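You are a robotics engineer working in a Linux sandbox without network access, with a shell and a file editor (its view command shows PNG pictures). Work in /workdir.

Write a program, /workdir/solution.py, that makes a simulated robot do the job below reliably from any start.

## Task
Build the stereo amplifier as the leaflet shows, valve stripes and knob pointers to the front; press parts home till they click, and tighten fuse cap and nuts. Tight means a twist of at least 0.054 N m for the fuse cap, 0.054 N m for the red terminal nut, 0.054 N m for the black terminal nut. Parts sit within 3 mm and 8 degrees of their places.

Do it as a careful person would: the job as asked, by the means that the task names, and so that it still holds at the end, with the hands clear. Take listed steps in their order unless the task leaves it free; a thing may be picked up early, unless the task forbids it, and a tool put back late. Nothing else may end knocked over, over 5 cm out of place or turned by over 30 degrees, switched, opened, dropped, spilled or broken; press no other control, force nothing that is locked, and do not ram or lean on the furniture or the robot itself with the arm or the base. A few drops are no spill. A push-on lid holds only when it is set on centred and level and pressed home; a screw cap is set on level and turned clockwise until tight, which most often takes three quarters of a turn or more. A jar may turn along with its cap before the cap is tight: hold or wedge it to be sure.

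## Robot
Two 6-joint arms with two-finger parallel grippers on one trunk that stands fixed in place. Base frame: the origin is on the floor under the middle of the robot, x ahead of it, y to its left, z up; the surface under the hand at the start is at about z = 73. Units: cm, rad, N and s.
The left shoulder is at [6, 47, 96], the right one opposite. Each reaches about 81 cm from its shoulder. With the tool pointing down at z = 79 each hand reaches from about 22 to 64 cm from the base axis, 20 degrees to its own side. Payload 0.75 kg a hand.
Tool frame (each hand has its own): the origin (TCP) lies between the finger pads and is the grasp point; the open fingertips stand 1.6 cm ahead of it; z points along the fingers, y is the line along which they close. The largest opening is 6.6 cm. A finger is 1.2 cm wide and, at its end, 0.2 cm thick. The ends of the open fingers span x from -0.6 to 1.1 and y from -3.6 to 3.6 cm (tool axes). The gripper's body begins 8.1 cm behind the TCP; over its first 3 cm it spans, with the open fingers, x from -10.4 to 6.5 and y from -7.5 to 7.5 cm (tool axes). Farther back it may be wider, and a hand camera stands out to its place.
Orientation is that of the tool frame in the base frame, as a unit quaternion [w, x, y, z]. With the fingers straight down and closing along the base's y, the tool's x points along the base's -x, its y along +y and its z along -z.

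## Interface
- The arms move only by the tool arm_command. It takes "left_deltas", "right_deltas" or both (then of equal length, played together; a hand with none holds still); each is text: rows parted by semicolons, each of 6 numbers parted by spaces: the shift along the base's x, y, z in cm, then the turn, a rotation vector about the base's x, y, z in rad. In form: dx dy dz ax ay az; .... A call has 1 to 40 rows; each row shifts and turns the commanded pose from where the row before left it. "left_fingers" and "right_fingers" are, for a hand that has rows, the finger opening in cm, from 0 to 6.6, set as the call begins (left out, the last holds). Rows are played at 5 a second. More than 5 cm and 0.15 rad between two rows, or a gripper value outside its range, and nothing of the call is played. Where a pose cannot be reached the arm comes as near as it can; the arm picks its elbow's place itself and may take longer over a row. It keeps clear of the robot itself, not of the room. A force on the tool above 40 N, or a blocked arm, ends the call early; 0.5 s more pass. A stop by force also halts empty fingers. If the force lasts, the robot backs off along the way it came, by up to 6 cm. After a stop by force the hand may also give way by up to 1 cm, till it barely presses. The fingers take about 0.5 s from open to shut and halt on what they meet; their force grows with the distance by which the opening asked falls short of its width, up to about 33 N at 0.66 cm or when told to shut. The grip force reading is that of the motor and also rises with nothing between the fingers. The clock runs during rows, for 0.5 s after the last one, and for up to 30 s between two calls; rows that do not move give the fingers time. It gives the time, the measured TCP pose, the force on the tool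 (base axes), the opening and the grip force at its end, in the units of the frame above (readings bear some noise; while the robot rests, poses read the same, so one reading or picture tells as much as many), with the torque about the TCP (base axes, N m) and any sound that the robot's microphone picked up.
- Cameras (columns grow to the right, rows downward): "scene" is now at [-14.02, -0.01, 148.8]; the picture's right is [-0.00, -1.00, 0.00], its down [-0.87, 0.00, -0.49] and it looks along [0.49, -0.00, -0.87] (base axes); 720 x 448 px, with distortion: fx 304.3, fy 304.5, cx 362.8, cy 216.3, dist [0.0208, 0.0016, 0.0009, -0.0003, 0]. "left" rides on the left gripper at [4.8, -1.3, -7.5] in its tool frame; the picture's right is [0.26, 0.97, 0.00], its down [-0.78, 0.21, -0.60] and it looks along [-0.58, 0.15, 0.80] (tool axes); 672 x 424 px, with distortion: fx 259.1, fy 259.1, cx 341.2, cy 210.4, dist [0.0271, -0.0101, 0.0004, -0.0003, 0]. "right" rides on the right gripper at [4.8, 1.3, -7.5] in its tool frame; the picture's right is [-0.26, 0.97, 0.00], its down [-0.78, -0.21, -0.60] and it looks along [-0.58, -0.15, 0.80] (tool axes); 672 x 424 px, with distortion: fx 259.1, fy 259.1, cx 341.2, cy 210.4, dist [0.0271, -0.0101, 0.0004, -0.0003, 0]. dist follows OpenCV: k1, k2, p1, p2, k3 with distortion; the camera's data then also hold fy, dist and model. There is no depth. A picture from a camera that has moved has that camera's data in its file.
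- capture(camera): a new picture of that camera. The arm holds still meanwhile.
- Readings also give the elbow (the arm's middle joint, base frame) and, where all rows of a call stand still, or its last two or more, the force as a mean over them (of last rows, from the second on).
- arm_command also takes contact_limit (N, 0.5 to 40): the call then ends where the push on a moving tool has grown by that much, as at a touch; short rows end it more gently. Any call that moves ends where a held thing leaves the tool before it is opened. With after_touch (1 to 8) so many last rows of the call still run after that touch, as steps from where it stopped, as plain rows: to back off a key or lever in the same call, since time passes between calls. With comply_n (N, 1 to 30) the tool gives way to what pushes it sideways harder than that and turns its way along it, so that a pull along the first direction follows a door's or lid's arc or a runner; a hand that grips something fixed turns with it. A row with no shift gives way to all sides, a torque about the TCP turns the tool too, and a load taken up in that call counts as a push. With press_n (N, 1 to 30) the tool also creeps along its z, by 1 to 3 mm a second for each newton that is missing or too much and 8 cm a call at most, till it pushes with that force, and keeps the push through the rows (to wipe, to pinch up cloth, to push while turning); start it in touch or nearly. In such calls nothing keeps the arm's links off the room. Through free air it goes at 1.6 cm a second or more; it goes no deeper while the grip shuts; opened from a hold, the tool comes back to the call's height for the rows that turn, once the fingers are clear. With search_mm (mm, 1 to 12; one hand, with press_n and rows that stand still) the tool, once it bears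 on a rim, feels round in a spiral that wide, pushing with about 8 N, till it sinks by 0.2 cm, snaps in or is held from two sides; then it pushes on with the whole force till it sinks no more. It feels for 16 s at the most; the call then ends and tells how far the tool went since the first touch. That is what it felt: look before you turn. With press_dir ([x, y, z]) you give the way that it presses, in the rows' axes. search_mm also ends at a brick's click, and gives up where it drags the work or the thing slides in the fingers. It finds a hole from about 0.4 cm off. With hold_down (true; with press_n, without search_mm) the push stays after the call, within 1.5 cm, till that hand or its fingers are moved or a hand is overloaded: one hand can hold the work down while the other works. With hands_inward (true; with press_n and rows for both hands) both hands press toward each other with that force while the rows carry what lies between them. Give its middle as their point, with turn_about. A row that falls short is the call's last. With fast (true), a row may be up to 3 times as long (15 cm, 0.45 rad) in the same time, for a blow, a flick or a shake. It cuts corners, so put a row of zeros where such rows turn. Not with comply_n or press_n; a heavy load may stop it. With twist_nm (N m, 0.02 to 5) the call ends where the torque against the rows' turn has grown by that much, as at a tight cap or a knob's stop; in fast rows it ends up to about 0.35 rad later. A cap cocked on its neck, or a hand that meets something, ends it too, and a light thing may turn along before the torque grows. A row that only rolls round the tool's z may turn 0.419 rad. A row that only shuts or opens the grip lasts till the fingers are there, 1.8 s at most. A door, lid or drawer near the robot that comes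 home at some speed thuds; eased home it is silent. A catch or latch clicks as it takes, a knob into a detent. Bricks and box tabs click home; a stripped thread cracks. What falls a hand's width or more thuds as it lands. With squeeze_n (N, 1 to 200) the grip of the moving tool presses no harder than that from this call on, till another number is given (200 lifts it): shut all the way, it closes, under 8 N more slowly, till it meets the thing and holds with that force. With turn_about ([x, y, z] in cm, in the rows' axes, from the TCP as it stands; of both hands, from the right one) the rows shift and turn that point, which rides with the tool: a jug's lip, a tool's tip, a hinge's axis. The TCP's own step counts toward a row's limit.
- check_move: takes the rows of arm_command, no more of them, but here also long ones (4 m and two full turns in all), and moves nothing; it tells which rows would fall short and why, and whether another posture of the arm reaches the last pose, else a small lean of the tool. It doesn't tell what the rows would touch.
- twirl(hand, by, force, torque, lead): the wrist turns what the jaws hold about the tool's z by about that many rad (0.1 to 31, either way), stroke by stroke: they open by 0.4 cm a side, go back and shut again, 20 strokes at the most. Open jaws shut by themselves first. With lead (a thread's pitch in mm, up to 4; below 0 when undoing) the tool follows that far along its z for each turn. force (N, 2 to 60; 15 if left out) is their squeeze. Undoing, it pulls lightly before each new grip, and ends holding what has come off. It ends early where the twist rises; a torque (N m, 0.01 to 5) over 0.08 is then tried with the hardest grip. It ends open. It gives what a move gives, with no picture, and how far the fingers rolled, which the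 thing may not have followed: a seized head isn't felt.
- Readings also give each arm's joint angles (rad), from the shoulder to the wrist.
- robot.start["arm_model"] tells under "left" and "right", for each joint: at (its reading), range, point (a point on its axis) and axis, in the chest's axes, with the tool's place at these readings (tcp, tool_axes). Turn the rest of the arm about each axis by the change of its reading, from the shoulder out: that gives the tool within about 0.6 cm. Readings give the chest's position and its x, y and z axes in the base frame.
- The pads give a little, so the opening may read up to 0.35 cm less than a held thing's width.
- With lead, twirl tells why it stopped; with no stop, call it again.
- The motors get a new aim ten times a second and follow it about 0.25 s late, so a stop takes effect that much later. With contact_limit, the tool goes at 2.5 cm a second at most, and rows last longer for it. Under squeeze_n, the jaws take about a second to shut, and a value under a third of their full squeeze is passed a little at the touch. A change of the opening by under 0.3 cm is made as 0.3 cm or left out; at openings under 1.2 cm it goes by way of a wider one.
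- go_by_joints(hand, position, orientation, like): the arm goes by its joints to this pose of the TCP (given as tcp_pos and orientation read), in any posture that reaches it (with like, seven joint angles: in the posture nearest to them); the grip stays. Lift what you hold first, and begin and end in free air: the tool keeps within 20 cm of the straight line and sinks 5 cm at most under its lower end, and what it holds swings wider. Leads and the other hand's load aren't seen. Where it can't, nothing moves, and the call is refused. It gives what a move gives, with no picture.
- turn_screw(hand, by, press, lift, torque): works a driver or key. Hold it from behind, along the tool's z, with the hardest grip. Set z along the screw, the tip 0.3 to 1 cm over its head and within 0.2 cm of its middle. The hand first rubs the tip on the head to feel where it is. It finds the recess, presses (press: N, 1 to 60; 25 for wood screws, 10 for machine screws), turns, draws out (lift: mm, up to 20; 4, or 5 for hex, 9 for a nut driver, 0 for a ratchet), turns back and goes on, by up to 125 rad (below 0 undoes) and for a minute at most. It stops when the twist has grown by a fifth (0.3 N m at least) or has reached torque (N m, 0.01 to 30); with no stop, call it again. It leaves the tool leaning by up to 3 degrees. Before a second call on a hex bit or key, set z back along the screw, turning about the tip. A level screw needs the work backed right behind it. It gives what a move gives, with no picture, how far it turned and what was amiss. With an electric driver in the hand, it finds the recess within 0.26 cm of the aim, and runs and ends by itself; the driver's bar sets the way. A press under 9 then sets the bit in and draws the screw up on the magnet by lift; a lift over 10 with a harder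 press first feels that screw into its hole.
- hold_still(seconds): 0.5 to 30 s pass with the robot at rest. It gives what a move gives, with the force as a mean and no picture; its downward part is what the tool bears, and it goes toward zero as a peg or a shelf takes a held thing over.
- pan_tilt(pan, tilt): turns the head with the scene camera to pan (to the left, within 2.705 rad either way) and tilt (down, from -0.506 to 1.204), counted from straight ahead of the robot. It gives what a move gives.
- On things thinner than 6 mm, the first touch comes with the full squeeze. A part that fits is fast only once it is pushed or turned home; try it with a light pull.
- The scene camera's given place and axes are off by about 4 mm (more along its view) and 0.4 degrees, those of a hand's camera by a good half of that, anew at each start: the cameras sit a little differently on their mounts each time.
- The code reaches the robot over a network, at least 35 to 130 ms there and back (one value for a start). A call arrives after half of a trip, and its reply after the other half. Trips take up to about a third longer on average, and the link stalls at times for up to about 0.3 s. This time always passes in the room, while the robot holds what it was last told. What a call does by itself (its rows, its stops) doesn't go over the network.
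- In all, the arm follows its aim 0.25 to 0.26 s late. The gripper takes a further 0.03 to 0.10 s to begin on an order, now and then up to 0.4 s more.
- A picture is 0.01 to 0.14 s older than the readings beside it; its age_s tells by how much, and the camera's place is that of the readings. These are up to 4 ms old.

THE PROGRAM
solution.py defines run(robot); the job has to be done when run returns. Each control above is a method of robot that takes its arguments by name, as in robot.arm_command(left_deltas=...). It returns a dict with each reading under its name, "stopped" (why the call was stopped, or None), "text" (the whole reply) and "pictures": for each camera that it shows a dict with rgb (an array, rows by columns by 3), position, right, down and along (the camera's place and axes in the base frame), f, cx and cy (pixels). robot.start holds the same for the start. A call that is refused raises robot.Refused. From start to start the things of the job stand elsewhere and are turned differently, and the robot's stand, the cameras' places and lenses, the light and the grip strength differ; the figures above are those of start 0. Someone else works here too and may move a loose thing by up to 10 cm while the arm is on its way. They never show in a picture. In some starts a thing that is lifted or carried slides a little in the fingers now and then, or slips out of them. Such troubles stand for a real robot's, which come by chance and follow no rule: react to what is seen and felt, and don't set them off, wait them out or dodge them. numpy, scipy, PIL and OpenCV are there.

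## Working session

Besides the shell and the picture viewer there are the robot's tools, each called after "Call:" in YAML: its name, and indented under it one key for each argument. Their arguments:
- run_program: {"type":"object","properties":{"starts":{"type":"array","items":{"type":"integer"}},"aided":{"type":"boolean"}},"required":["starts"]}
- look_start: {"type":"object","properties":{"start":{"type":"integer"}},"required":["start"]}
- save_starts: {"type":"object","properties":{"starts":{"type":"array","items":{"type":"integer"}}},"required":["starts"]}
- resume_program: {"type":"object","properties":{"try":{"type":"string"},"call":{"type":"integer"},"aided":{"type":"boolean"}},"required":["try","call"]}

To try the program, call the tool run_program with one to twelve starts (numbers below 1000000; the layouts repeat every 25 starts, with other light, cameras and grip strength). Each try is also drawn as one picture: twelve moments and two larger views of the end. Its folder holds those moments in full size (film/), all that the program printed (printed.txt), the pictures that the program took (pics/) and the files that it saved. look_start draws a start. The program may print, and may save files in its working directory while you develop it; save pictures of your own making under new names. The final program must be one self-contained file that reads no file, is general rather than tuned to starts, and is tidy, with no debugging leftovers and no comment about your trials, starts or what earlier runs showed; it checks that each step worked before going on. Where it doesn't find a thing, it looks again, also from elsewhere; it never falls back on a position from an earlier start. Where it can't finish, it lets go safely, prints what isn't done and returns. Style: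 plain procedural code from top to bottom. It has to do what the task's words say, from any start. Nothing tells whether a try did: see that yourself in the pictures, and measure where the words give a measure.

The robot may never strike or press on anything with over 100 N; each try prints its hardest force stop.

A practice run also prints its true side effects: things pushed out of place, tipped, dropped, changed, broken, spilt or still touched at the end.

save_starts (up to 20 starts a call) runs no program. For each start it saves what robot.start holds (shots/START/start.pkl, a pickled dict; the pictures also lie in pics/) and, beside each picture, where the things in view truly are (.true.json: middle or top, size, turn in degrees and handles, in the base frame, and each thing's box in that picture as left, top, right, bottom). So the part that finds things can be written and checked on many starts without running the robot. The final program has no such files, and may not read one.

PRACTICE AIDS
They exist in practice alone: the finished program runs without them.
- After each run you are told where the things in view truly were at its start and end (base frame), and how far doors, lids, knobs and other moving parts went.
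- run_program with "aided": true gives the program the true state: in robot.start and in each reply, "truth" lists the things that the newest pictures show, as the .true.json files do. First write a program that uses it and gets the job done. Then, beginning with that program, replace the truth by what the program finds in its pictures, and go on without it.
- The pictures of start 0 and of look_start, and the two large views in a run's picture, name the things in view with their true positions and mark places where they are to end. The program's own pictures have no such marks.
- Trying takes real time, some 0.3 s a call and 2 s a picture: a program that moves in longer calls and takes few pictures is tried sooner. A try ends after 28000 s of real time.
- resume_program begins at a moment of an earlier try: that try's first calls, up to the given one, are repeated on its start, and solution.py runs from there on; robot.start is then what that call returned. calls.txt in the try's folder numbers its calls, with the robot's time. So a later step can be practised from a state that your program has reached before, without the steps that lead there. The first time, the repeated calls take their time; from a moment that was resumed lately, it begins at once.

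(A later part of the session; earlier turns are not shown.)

View /tmp/m1.png

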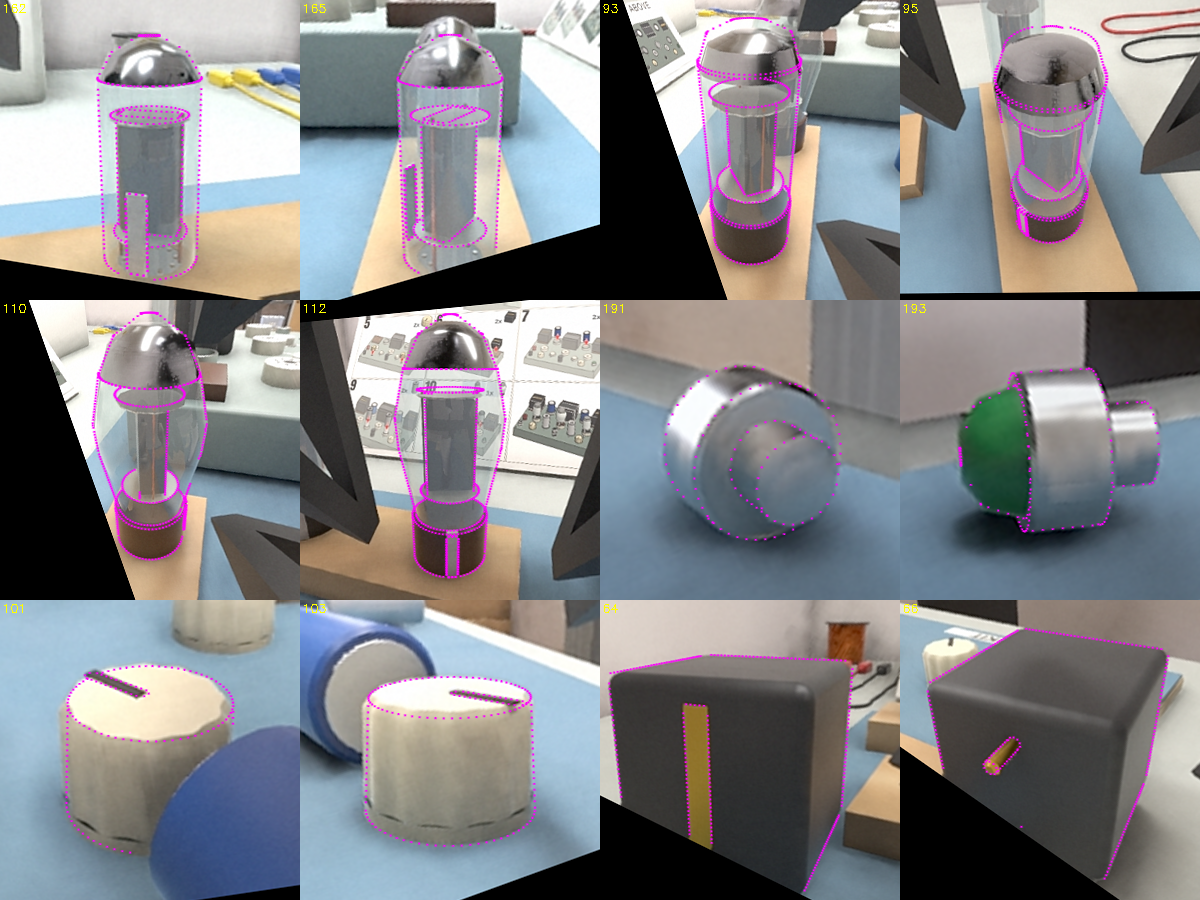

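```bash
cd /workdir && wc -l src/*.py dev/*.py && cat src/00_head.py src/10_geometry.py src/20_camera.py
```

```text
     7 src/00_head.py
   109 src/10_geometry.py
    60 src/20_camera.py
   226 src/30_solids.py
    59 src/40_bench.py
    92 src/42_parts.py
    45 src/45_gripper.py
   180 src/50_arms.py
    98 src/52_paths.py
   200 src/55_locate.py
    21 src/57_survey.py
   104 src/60_plan.py
    78 dev/L.py
    13 dev/arm.py
    34 dev/arm2.py
    37 dev/arm3.py
    31 dev/arm4.py
    28 dev/ba.py
    80 dev/ch.py
    14 dev/close.py
    24 dev/crops.py
    18 dev/crops2.py
    50 dev/dims.py
    36 dev/e.py
    33 dev/kin0.py
    10 dev/kin1.py
     9 dev/kin2.py
    22 dev/old.py
    31 dev/plant.py
    14 dev/realign.py
     6 dev/show.py
     9 dev/sub.py
    35 dev/t.py
    30 dev/x.py
  1843 total
import itertools
import math

import cv2
import numpy as np
from scipy import ndimage
from scipy.spatial.transform import Rotation
# ---------------------------------------------------------------------------
# Frames and arm kinematics. A pose is a 4 x 4 matrix; lengths are in cm.
# ---------------------------------------------------------------------------

X, Y, Z = np.eye(3)
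SIDE = {"left": 1, "right": -1}
OTHER = {"left": "right", "right": "left"}
UPPER_ARM = np.array([5.955, 0.0, 30.0])
FOREARM = 30.0
WRIST_TO_TCP = 20.0
FLANGE_TO_TOOL = np.array([[0.0, 0, 1], [0, 1, 0], [-1, 0, 0]])
DOWN = np.diag([-1.0, 1, -1])
SPINS = np.radians(np.arange(0, 360, 15))
JOINT_LOW = np.array([-3.05, -1.81, 0.6, -3.05, 0.2, -3.05])
JOINT_HIGH = np.array([3.05, 1.22, 3.10, 3.05, 2.19, 3.05])


def unit(v):
    return v / (np.linalg.norm(v, axis=-1, keepdims=True) + 1e-12)


def wrap(angle):
    return (angle + np.pi) % (2 * np.pi) - np.pi


def rot(vector):
    return cv2.Rodrigues(np.asarray(vector, float))[0]


def rotvec(matrix):
    return Rotation.from_matrix(matrix[:3, :3]).as_rotvec()


def frame(position=(0, 0, 0), turn=None):
    pose = np.eye(4)
    pose[:3, 3] = position
    if turn is not None:
        pose[:3, :3] = turn
    return pose


def turned(angle, axis):
    return frame(turn=rot(angle * axis))


def inverse(pose):
    return frame(-pose[:3, :3].T @ pose[:3, 3], pose[:3, :3].T)


def apply(pose, points):
    return np.asarray(points) @ pose[:3, :3].T + pose[:3, 3]


def shifted(pose, shift):
    return frame(pose[:3, 3] + shift, pose[:3, :3])


def nudged(pose, step):
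    """The pose shifted by step[:3] and turned about its own origin by step[3:]."""
    return frame(pose[:3, 3] + step[:3], rot(step[3:]) @ pose[:3, :3])


def difference(goal, pose):
    """The step that nudges pose to goal."""
    return np.r_[goal[:3, 3] - pose[:3, 3], rotvec(goal[:3, :3] @ pose[:3, :3].T)]


def shoulder(hand):
    return np.array([6.0, 47.0 * SIDE[hand], 96.0])


def arm_chain(hand, q):
    """Tool pose, and a point and the direction of each joint's axis."""
    side = SIDE[hand]
    upper = rot(-side * q[0] * Z) @ rot(q[1] * Y)
    lower = upper @ rot((q[2] - np.pi / 2) * Y)
    rolled = lower @ rot(-side * q[3] * X)
    flange = rolled @ rot(q[4] * Y) @ rot(-side * q[5] * X)
    base = shoulder(hand)
    elbow = base + upper @ UPPER_ARM
    wrist = elbow + FOREARM * lower[:, 0]
    tool = frame(wrist + WRIST_TO_TCP * flange[:, 0], flange @ FLANGE_TO_TOOL)
    points = np.array([base, base, elbow, wrist, wrist, wrist])
    axes = np.array([-side * Z, upper[:, 1], upper[:, 1], -side * lower[:, 0],
                     rolled[:, 1], -side * flange[:, 0]])
    return tool, points, axes


def tool_pose(hand, q):
    return arm_chain(hand, q)[0]


def inverse_kinematics(hand, poses, offsets, margin):
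    """For each pose, the joint angles less their offsets; NaN where they are not well inside their ranges."""
    side, upper = SIDE[hand], math.hypot(*UPPER_ARM)
    x, y, z = np.moveaxis(poses[..., :3, 3] - WRIST_TO_TCP * poses[..., :3, 2] - shoulder(hand), -1, 0)
    out, heading = np.hypot(x, y), np.arctan2(y, x)
    reach = np.hypot(out, z)
    lift = np.arctan2(z, out) + np.arccos(
        np.clip((upper ** 2 + reach ** 2 - FOREARM ** 2) / (2 * upper * reach), -1, 1))
    dip = np.arctan2(upper * np.sin(lift) - z, out - upper * np.cos(lift))
    lean = math.atan2(UPPER_ARM[2], UPPER_ARM[0]) - lift
    a, b, c = np.moveaxis(poses[..., :3, :3] @ FLANGE_TO_TOOL.T, (-2, -1), (0, 1))
    a, b = np.cos(heading) * a + np.sin(heading) * b, np.cos(heading) * b - np.sin(heading) * a
    a, c = np.cos(dip) * a - np.sin(dip) * c, np.cos(dip) * c + np.sin(dip) * a
    q = np.stack([-side * heading, lean, dip - lean + np.pi / 2, -side * np.arctan2(b[0], -c[0]),
                  np.arccos(np.clip(a[0], -1, 1)), -side * np.arctan2(a[1], a[2])], -1) - offsets
    fine = np.all((q > JOINT_LOW + margin) & (q < JOINT_HIGH - margin), -1) & (reach > 19) & (out > 14)
    return np.where(fine[..., None], q, np.nan)
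# ---------------------------------------------------------------------------
# Cameras. A view is a dict with an undistorted image, its lens and its pose.
# ---------------------------------------------------------------------------

def stated_camera_pose(picture):
    u, _, v = np.linalg.svd(np.column_stack([picture[k] for k in ("right", "down", "along")]))
    return frame(picture["position"], u @ v)


def make_view(picture):
    lens = np.array([[picture["f"], 0, picture["cx"] - 0.5],
                     [0, picture.get("fy", picture["f"]), picture["cy"] - 0.5], [0, 0, 1.0]])
    rgb = np.asarray(picture["rgb"], np.float32)
    size = rgb.shape[1::-1]
    map_x, map_y = cv2.initUndistortRectifyMap(
        lens, np.asarray(picture.get("dist", np.zeros(5)), float), None, lens, size, cv2.CV_32FC1)
    image = cv2.remap(rgb, map_x, map_y, cv2.INTER_CUBIC, borderMode=cv2.BORDER_REPLICATE)
    return {"image": image.clip(0, 255), "f": lens.diagonal()[:2], "centre": lens[:2, 2],
            "size": np.array(size), "pose": stated_camera_pose(picture),
            "robot depth": np.full(image.shape[:2], 1e4, np.float32)}


def project(view, points):
    """Pixels of points; those behind the camera land far outside the picture."""
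    local = (np.asarray(points) - view["pose"][:3, 3]) @ view["pose"][:3, :3]
    depth = local[..., 2:]
    pixels = local[..., :2] / np.maximum(depth, 0.3) * view["f"] + view["centre"]
    return np.where(depth > 0.3, pixels, -1e4)


def rays(view, pixels):
    flat = (np.asarray(pixels, float) - view["centre"]) / view["f"]
    return np.concatenate([flat, np.ones_like(flat[..., :1])], -1) @ view["pose"][:3, :3].T


def on_level(view, pixels, height):
    """Where the lines of sight through pixels meet a level plane."""
    ways, eye = rays(view, pixels), view["pose"][:3, 3]
    return eye + ways * (height - eye[2]) / np.minimum(ways[..., 2:], -1e-3)


def sample(image, pixels):
    """Image values at a list or a grid of pixels."""
    grid = np.asarray(pixels, np.float32)
    if grid.size == 0:
        return np.zeros(grid.shape[:-1] + image.shape[2:], image.dtype)
    values = cv2.remap(image, grid.reshape(len(grid), -1, 2), None, cv2.INTER_LINEAR,
                       borderMode=cv2.BORDER_REPLICATE)
    return values.reshape(grid.shape[:-1] + image.shape[2:])


def depth_of(view, points):
    return (points - view["pose"][:3, 3]) @ view["pose"][:3, 2]


def in_sight(view, pixels, depth=1e3):
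    """Which pixels lie in the picture and are not, at the given depth, behind the robot."""
    inside = np.all((pixels >= 3) & (pixels <= view["size"] - 4), -1)
    index = np.rint(pixels).astype(int) * inside[..., None]
    return inside & (view["robot depth"][index[..., 1], index[..., 0]] > depth)
```

```bash
cd /workdir && cat src/30_solids.py src/40_bench.py
```

```text
# ---------------------------------------------------------------------------
# Models made of boxes, cylinders, cones and balls: ray casting, outlines, distances.
# ---------------------------------------------------------------------------

BOX, CYLINDER, BALL = 0, 1, 2
SHINY, GLASS = (-1, -1, -1), (-2, -2, -2)


def solid(form, centre, half, colour, fillet=0.0, weight=1.0, taper=0.0):
    """A model of one solid; weight says how far its edges are to be trusted in pictures."""
    return {"form": np.array([form]), "centre": np.array([centre], float), "turn": np.eye(3)[None],
            "half": np.array([half], float), "colour": np.array([colour], float),
            "fillet": np.array([fillet], float), "weight": np.array([weight], float),
            "taper": np.array([taper], float)}


def box(x, y, low, high, depth, width, colour, **more):
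    return solid(BOX, (x, y, (low + high) / 2), (depth / 2, width / 2, (high - low) / 2), colour, **more)


def cylinder(x, y, low, high, radius, colour, **more):
    return solid(CYLINDER, (x, y, (low + high) / 2), (radius, radius, (high - low) / 2), colour, **more)


def lathed(profile, colour, **more):
    """A round body on the z axis, from the heights and radii of its profile."""
    return joined([cylinder(0, 0, low, high, (r + s) / 2, colour, taper=(s - r) / (s + r), **more)
                   for (low, r), (high, s) in zip(profile, profile[1:])])


def joined(models):
    return {key: np.concatenate([m[key] for m in models]) for key in models[0]}


def chosen(table, which):
    return {key: value[which] for key, value in table.items()}


def placed(model, pose):
    return dict(model, centre=apply(pose, model["centre"]), turn=pose[:3, :3] @ model["turn"])


def widest(model):
    return model["half"] * (1 + np.outer(np.abs(model["taper"]), (1, 1, 0)))


def room(model, balls, enough):
    """How far balls (x, y, z, radius) are from a model; distances beyond enough are not told apart."""
    points, radius = balls[..., :3].reshape(-1, 3), balls[..., 3].ravel()
    low, high = points.T - radius - enough, points.T + radius + enough
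    spread = np.einsum("nij,nj->ni", np.abs(model["turn"]), widest(model))
    start, end = model["centre"] - spread, model["centre"] + spread
    least = np.full(len(points), float(enough))
    for i in np.nonzero(np.all((end > low.min(1, initial=1e4)) & (start < high.max(1, initial=-1e4)), 1)
                        & (model["half"][:, 2] > 0.08))[0]:
        near = np.nonzero((low[2] < end[i, 2]) & (low[1] < end[i, 1]) & (high[1] > start[i, 1])
                          & (low[0] < end[i, 0]) & (high[0] > start[i, 0]))[0]
        local, half = (points[near] - model["centre"][i]) @ model["turn"][i], model["half"][i]
        beyond = np.abs(local) - half
        if model["form"][i] == CYLINDER:
            girth = half[0] * (1 + model["taper"][i] * (local[:, 2] / half[2]).clip(-1, 1))
            beyond = np.column_stack([np.hypot(*local.T[:2]) - girth, beyond[:, 2]])
        elif model["form"][i] == BALL:
            beyond = np.linalg.norm(local, axis=1, keepdims=True) - half[0]
        distance = np.linalg.norm(beyond.clip(0), axis=1) + beyond.max(1).clip(None, 0)
        least[near] = np.minimum(least[near], distance - radius[near])
    return least.reshape(balls.shape[:-1])


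def cast(model, eye, ways):
    """For rays from the eye: the first solid hit (-1 for none), how far it is, and its normal."""
    ways = unit(ways)
    offset = model["centre"] - eye
    near = np.sum(offset ** 2, 1) - np.sum(widest(model) ** 2, 1)
    ray, index = np.nonzero(ways @ offset.T > np.where(near > 0, np.sqrt(np.abs(near)), -np.inf))
    form, half, taper = model["form"][index], model["half"][index], model["taper"][index]
    start = np.einsum("nij,ni->nj", model["turn"], -offset)[index] / half
    way = np.einsum("nij,ni->nj", model["turn"][index], ways[ray]) / half + 1e-12
    curved = np.column_stack([form != BOX, form != BOX, form == BALL])
    girth, growth = 1 + taper * start[:, 2], taper * way[:, 2]
    a = np.sum(way * way * curved, 1) - growth ** 2 + 1e-18
    b = np.sum(start * way * curved, 1) - girth * growth
    root = np.sqrt(np.maximum(b * b - a * (np.sum(start * start * curved, 1) - girth ** 2), 0))
    walls = np.sign(way) * (1 + curved)
    enters = np.column_stack([(-walls - start) / way, np.where((a > 0) | (growth > 0), (-b - root) / a, -1e9)])
    leave = np.minimum(((walls - start) / way).min(1), np.where((a > 0) | (growth < 0), (root - b) / a, 1e9))
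    enter = enters.max(1)
    hits = np.nonzero((enter < leave) & (enter > 0))[0]
    hits = hits[np.argsort(enter[hits])]
    hits = hits[np.unique(ray[hits], return_index=True)[1]]
    face = enters[hits].argmax(1)[:, None]
    outward = (start[hits] + way[hits] * enter[hits, None]) * curved[hits]
    outward[:, 2] -= (taper * (girth + growth * enter))[hits]
    local = np.where(face == 3, outward, -walls[hits] * (face == np.arange(3))) / half[hits]
    first, depth, normal = np.full(len(ways), -1), np.full(len(ways), 1e4), np.zeros_like(ways)
    first[ray[hits]], depth[ray[hits]] = index[hits], enter[hits]
    normal[ray[hits]] = unit(np.einsum("nij,nj->ni", model["turn"][index[hits]], local))
    return first, depth, normal


def shaded(model, first, normal):
    """Expected colours at ray hits; negative where the colour can't be foreseen."""
    colour = np.where(first[:, None] < 0, -1.0, model["colour"][first])
    return colour * (0.55 + 0.45 * normal[:, 2:].clip(0, 1))


def solid_edges(form, half, taper, eye, spacing):
    """Points and tangents along the edges of a solid, in its frame scaled to size 1."""
    def steps(length, least=1):
        count = int(min(max(length / spacing, least), 70))
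        return (np.arange(count)[:, None] + 0.5) / count

    pieces = []
    if form == BOX:
        for k in range(3):
            along, u, v = np.roll(np.eye(3), -k, 0)
            line = (2 * steps(2 * half[k]) - 1) * along * 0.92
            if half[k] > 0.05:
                pieces += [(line + i * u + j * v, along) for i in (-1, 1) for j in (-1, 1)]
    else:
        angle = 2 * np.pi * steps(2 * np.pi * half[0], 8)
        ring = np.cos(angle) * X + np.sin(angle) * Y
        around = np.cos(angle) * Y - np.sin(angle) * X
        far = math.hypot(*eye[:2])
        pieces += [(ring * (1 + taper) + Z, around), (ring * (1 - taper) - Z, around)]
        girth = 1 + taper * eye[2]
        for sign in (-1, 1) if far > 1.01 * abs(girth) and half[2] > 0.05 else ():
            bearing = math.atan2(eye[1], eye[0]) + sign * math.acos(girth / far)
            side = math.cos(bearing) * X + math.sin(bearing) * Y
            along = Z + taper * side
            pieces.append((side + (2 * steps(2 * half[2]) - 1) * along * 0.92, along))
    points = np.vstack([p for p, _ in pieces])
    tangents = np.vstack([np.broadcast_to(t, p.shape) for p, t in pieces])
    keep = (points[:, 2] > -0.99) | (half[2] > 0.02)
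    return points[keep], tangents[keep]


def pointing(way):
    """A turn that takes the z axis to the given direction, or one for each of several."""
    way = unit(way)
    across = unit(np.cross(np.where(np.abs(way[..., 1:2]) < 0.9, Y, X), way))
    return np.stack([across, np.cross(way, across), way], -1)


def outline(view, model, others=None, gap=4.0):
    """The edge points of a model that a view shows, with the colours on both their sides."""
    eye = view["pose"][:3, 3]
    away = np.linalg.norm(model["centre"] - eye, axis=1)
    ahead = (model["centre"] - eye) @ view["pose"][:3, 2] + np.linalg.norm(model["half"], axis=1)
    points, tangents, index = [np.zeros((0, 3))], [np.zeros((0, 3))], [np.zeros(0, int)]
    for i in np.nonzero((model["weight"] > 0) & (ahead > 0.5 * away))[0]:
        centre, turn, half = model["centre"][i], model["turn"][i], model["half"][i]
        p, t = solid_edges(model["form"][i], half, model["taper"][i], (eye - centre) @ turn / half,
                           gap * away[i] / view["f"][0])
        points.append(centre + (p * half) @ turn.T)
        tangents.append(unit((t * half) @ turn.T))
        index.append(np.full(len(p), i))
    edges = {"point": np.vstack(points), "tangent": np.vstack(tangents), "solid": np.concatenate(index)}
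    edges = chosen(edges, in_sight(view, project(view, edges["point"]), depth_of(view, edges["point"])))
    pixels = project(view, edges["point"])
    edges["normal"] = unit(project(view, edges["point"] + 0.01 * edges["tangent"]) - pixels)[:, ::-1] * (1, -1)
    scene = model if others is None else joined([model, others])
    probes = np.vstack([pixels + k * edges["normal"] for k in (-0.6, 0.6, -2.2, 2.2)])
    first, depth, normal = cast(scene, eye, rays(view, probes))
    colour = shaded(scene, first, normal).reshape(4, -1, 3)
    first, depth, normal = first.reshape(4, -1), depth.reshape(4, -1), normal.reshape(4, -1, 3)
    own = first[:2] == edges["solid"]
    crease = np.sum(normal[0] * normal[1], 1) < 0.5
    reach = np.linalg.norm(edges["point"] - eye, axis=1)
    plain = np.all(colour[:2, :, 0] >= 0, 0)
    edges["contrast"] = (colour[1] - colour[0]) * plain[:, None]
    crowded = np.linalg.norm(colour[2:] - colour[:2], axis=2).max(0) > 12
    edges["weight"] = model["weight"][edges["solid"]] * np.where(crowded, 0.25, 1.0)
    fillet = model["fillet"][edges["solid"]]
    inward = unit(np.cross(edges["tangent"], edges["point"] - eye))
    inward *= np.sign(np.sum(inward * (model["centre"][edges["solid"]] - edges["point"]), 1))[:, None]
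    local = np.abs(np.einsum("nij,ni->nj", model["turn"][edges["solid"]], inward))
    cut = np.where(model["form"][edges["solid"]] == BOX, local.sum(1), np.hypot(*local.T[:2]) + local[:, 2]) - 1
    edges["point"] = edges["point"] + inward * (fillet * cut)[:, None]
    alike = np.all(scene["colour"][first[0]] == scene["colour"][first[1]], 1) & (np.abs(depth[0] - depth[1]) < 0.3)
    shown = own.any(0) & (~alike | (crease & (fillet == 0))) & (depth[:2].min(0) > 0.975 * reach - 0.1)
    return chosen(edges, shown & (~plain | (np.linalg.norm(edges["contrast"], axis=1) > 15)))


def edge_strength(view, edges, offsets):
    """How strongly the picture changes as expected, at offsets across each edge point."""
    normal = edges["normal"][:, None]
    line = project(view, edges["point"])[:, None] + offsets[:, None] * normal
    along = normal[..., ::-1] * (1, -1)
    change = sum(sample(view["image"], line + k * along + 0.7 * normal)
                 - sample(view["image"], line + k * along - 0.7 * normal) for k in (-1, 0, 1)) / 3
    expected = unit(edges["contrast"])[:, None]
    size = np.linalg.norm(change, axis=2)
    agreeing = np.sum(change * expected, 2).clip(0) ** 2 / (size + 1e-6)
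    strength = np.where(np.any(expected != 0, 2), agreeing, size)
    return strength * in_sight(view, line, depth_of(view, edges["point"])[:, None])


def find_edges(view, edges, span):
    """Adds to each edge point the pixel where the picture has that edge; drops the faint ones."""
    offsets = np.linspace(-span, span, 2 * int(min(2 * span, 16)) + 1)
    strength = edge_strength(view, edges, offsets)
    inner = strength[:, 1:-1]
    peaks = inner * (inner >= strength[:, :-2]) * (inner > strength[:, 2:])
    peaks *= (strength[:, :-2] > 0) & (strength[:, 2:] > 0)
    best = np.argmax(peaks * (1 - 0.6 * (offsets[1:-1] / span) ** 2), 1)
    rows = np.arange(len(best))
    before, peak, after = strength[rows, best], peaks[rows, best], strength[rows, best + 2]
    fine = (0.5 * (after - before) / np.maximum(2 * peak - before - after, 1e-6)).clip(-0.5, 0.5)
    shift = offsets[best + 1] + fine * (offsets[1] - offsets[0])
    found = dict(edges, pixel=project(view, edges["point"]) + shift[:, None] * edges["normal"],
                 weight=edges["weight"] * peak ** 2 / (peak ** 2 + 15 ** 2))
    return chosen(found, peak > 5)


def edge_errors(view, edges):
    """Misses across the found edges in pixels, and how moving each point would close them."""
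    turn, eye = view["pose"][:3, :3], view["pose"][:3, 3]
    local = (edges["point"] - eye) @ turn
    across = edges["normal"] * view["f"] / local[:, 2:]
    slope = np.column_stack([across, -np.sum(across * local[:, :2], 1) / local[:, 2]]) @ turn.T
    return np.sum((edges["pixel"] - project(view, edges["point"])) * edges["normal"], 1), slope


def trust(miss, scale):
    return 1 / (1 + (miss / scale) ** 2) ** 2
# ---------------------------------------------------------------------------
# The chassis and what stands fixed around it, in the chassis' frame: the origin
# is on its top plate under the middle valve socket, and its front faces -x.
# ---------------------------------------------------------------------------

PANEL, WHITE, BLACK, HOLE = (150, 165, 155), (245, 240, 230), (62, 62, 66), (15, 12, 10)
RED, BRASS, BROWN, WOOD = (200, 65, 65), (225, 185, 70), (115, 75, 65), (235, 185, 135)
MAT, TABLE, STEEL = (105, 145, 180), (195, 198, 192), (215, 212, 210)
MAT_LEVEL, TABLE_LEVEL = -5.2, -6.2
MAT_X, MAT_Y = (-18.56, 14.15), (-43.78, 43.78)
TABLE_HEIGHT = 73.0


def chassis_model():
    solids = [box(0.8, 0, MAT_LEVEL, 0, 19.9, 33.94, PANEL, fillet=0.25, weight=0.1),
              box(6.9, 0, 0, 6.2, 6.0, 6.8, BLACK, weight=0),
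              cylinder(-6.4, 0, 0, 1.05, 0.94, BLACK),
              cylinder(-6.4, 0, 1.05, 1.75, 0.57, BRASS),
              cylinder(-6.4, 0, 1.75, 1.76, 0.35, HOLE),
              cylinder(-4.2, -15, 0, 0.75, 1.0, STEEL, weight=0.5),
              cylinder(-4.2, -15, 0.75, 0.76, 0.5, (100, 110, 100))]
    for y in (-10.5, 0, 10.5):
        solids += [cylinder(0, y, 0, 1.45, 1.69, WHITE), box(-2.15, y, 0, 0.01, 0.92, 0.43, WHITE)]
        solids += [cylinder(0.88 * np.cos(a), y + 0.88 * np.sin(a), 1.45, 1.46, 0.13, BLACK, weight=0.5)
                   for a in (np.arange(8) + 0.5) * np.pi / 4]
    for side in (-1, 1):
        solids += [cylinder(-2.6, 5.3 * side, 0.05, 0.92, 1.18, WHITE),
                   cylinder(-2.6, 5.3 * side, 0, 0.05, 1.52, WHITE, weight=0.5),
                   box(-4.55, 5.3 * side, 0, 0.01, 0.92, 0.43, WHITE),
                   cylinder(-5.93, 9.8 * side, 0.2, 1.56, 0.24, BRASS, weight=0.1),
                   cylinder(-6.0, 9.8 * side, 0, 0.15, 0.55, STEEL, weight=0),
                   cylinder(7, 7 * side, 0, 1.15, 1.79, (190, 188, 185), weight=0.3),
                   cylinder(7, 7 * side, 1.15, 1.16, 1.51, (110, 120, 110), weight=0.3),
                   box(7, 13.3 * side, 0, 1.15, 5.15, 5.15, BROWN)]
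        solids += [cylinder(7, 13.3 * side + y, 1.15, 1.16, 0.36, BRASS, weight=0.5) for y in (-1.5, 1.5)]
        solids += [cylinder(x, 16.3 * side, 0, 0.05, 0.25, WHITE, weight=0.1) for x in (-8.5, 10.1)]
    for x, colour in ((-6.4, BLACK), (-1.8, RED)):
        solids += [cylinder(x, 15, 0, 0.7, 0.89, colour), cylinder(x, 15, 0.7, 1.75, 0.23, BRASS, weight=0.5)]
    return joined(solids)


def bench_model():
    middle, depth, width = np.mean(MAT_X), np.ptp(MAT_X), np.ptp(MAT_Y)
    solids = [chassis_model(),
              box(middle, 0, MAT_LEVEL - 0.02, MAT_LEVEL, depth, width, MAT),
              box(middle, 0, TABLE_LEVEL, MAT_LEVEL - 0.02, depth, width, (170, 150, 120), weight=0),
              box(16.3, 0, TABLE_LEVEL - 3, TABLE_LEVEL, 79.6, 124, TABLE, weight=0),
              box(7.3, 31.47, MAT_LEVEL, -3.65, 5.0, 20.94, WOOD),
              box(7.3, -31.48, MAT_LEVEL, -4.04, 4.0, 21.96, WOOD)]
    solids += [box(-1.7, 37.5 * side, MAT_LEVEL, -3.9, 5.4, 5.4, WOOD, weight=0.3) for side in (-1, 1)]
    return joined(solids)


def surroundings_model():
    """What the arms keep clear of besides the bench: the wall, the leaflet, the bin and their own deck."""
    leaflet = placed(box(0.5, 22.7, 0, 31, 1.5, 44, SHINY), frame((23.6, 0, TABLE_LEVEL), rot(0.365 * Y)))
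    room_around = joined([leaflet, box(0, 71.5, -30, 90, 200, 20, SHINY), box(56, 0, -30, 90, 42, 200, SHINY)])
    feet = [cylinder(*shoulder(hand)[:2], 83, 92, 9.5, SHINY) for hand in SIDE]
    return joined([placed(room_around, WORLD["bench"]), box(-12, 0, 70, 83.1, 60, 122, SHINY)] + feet)
```

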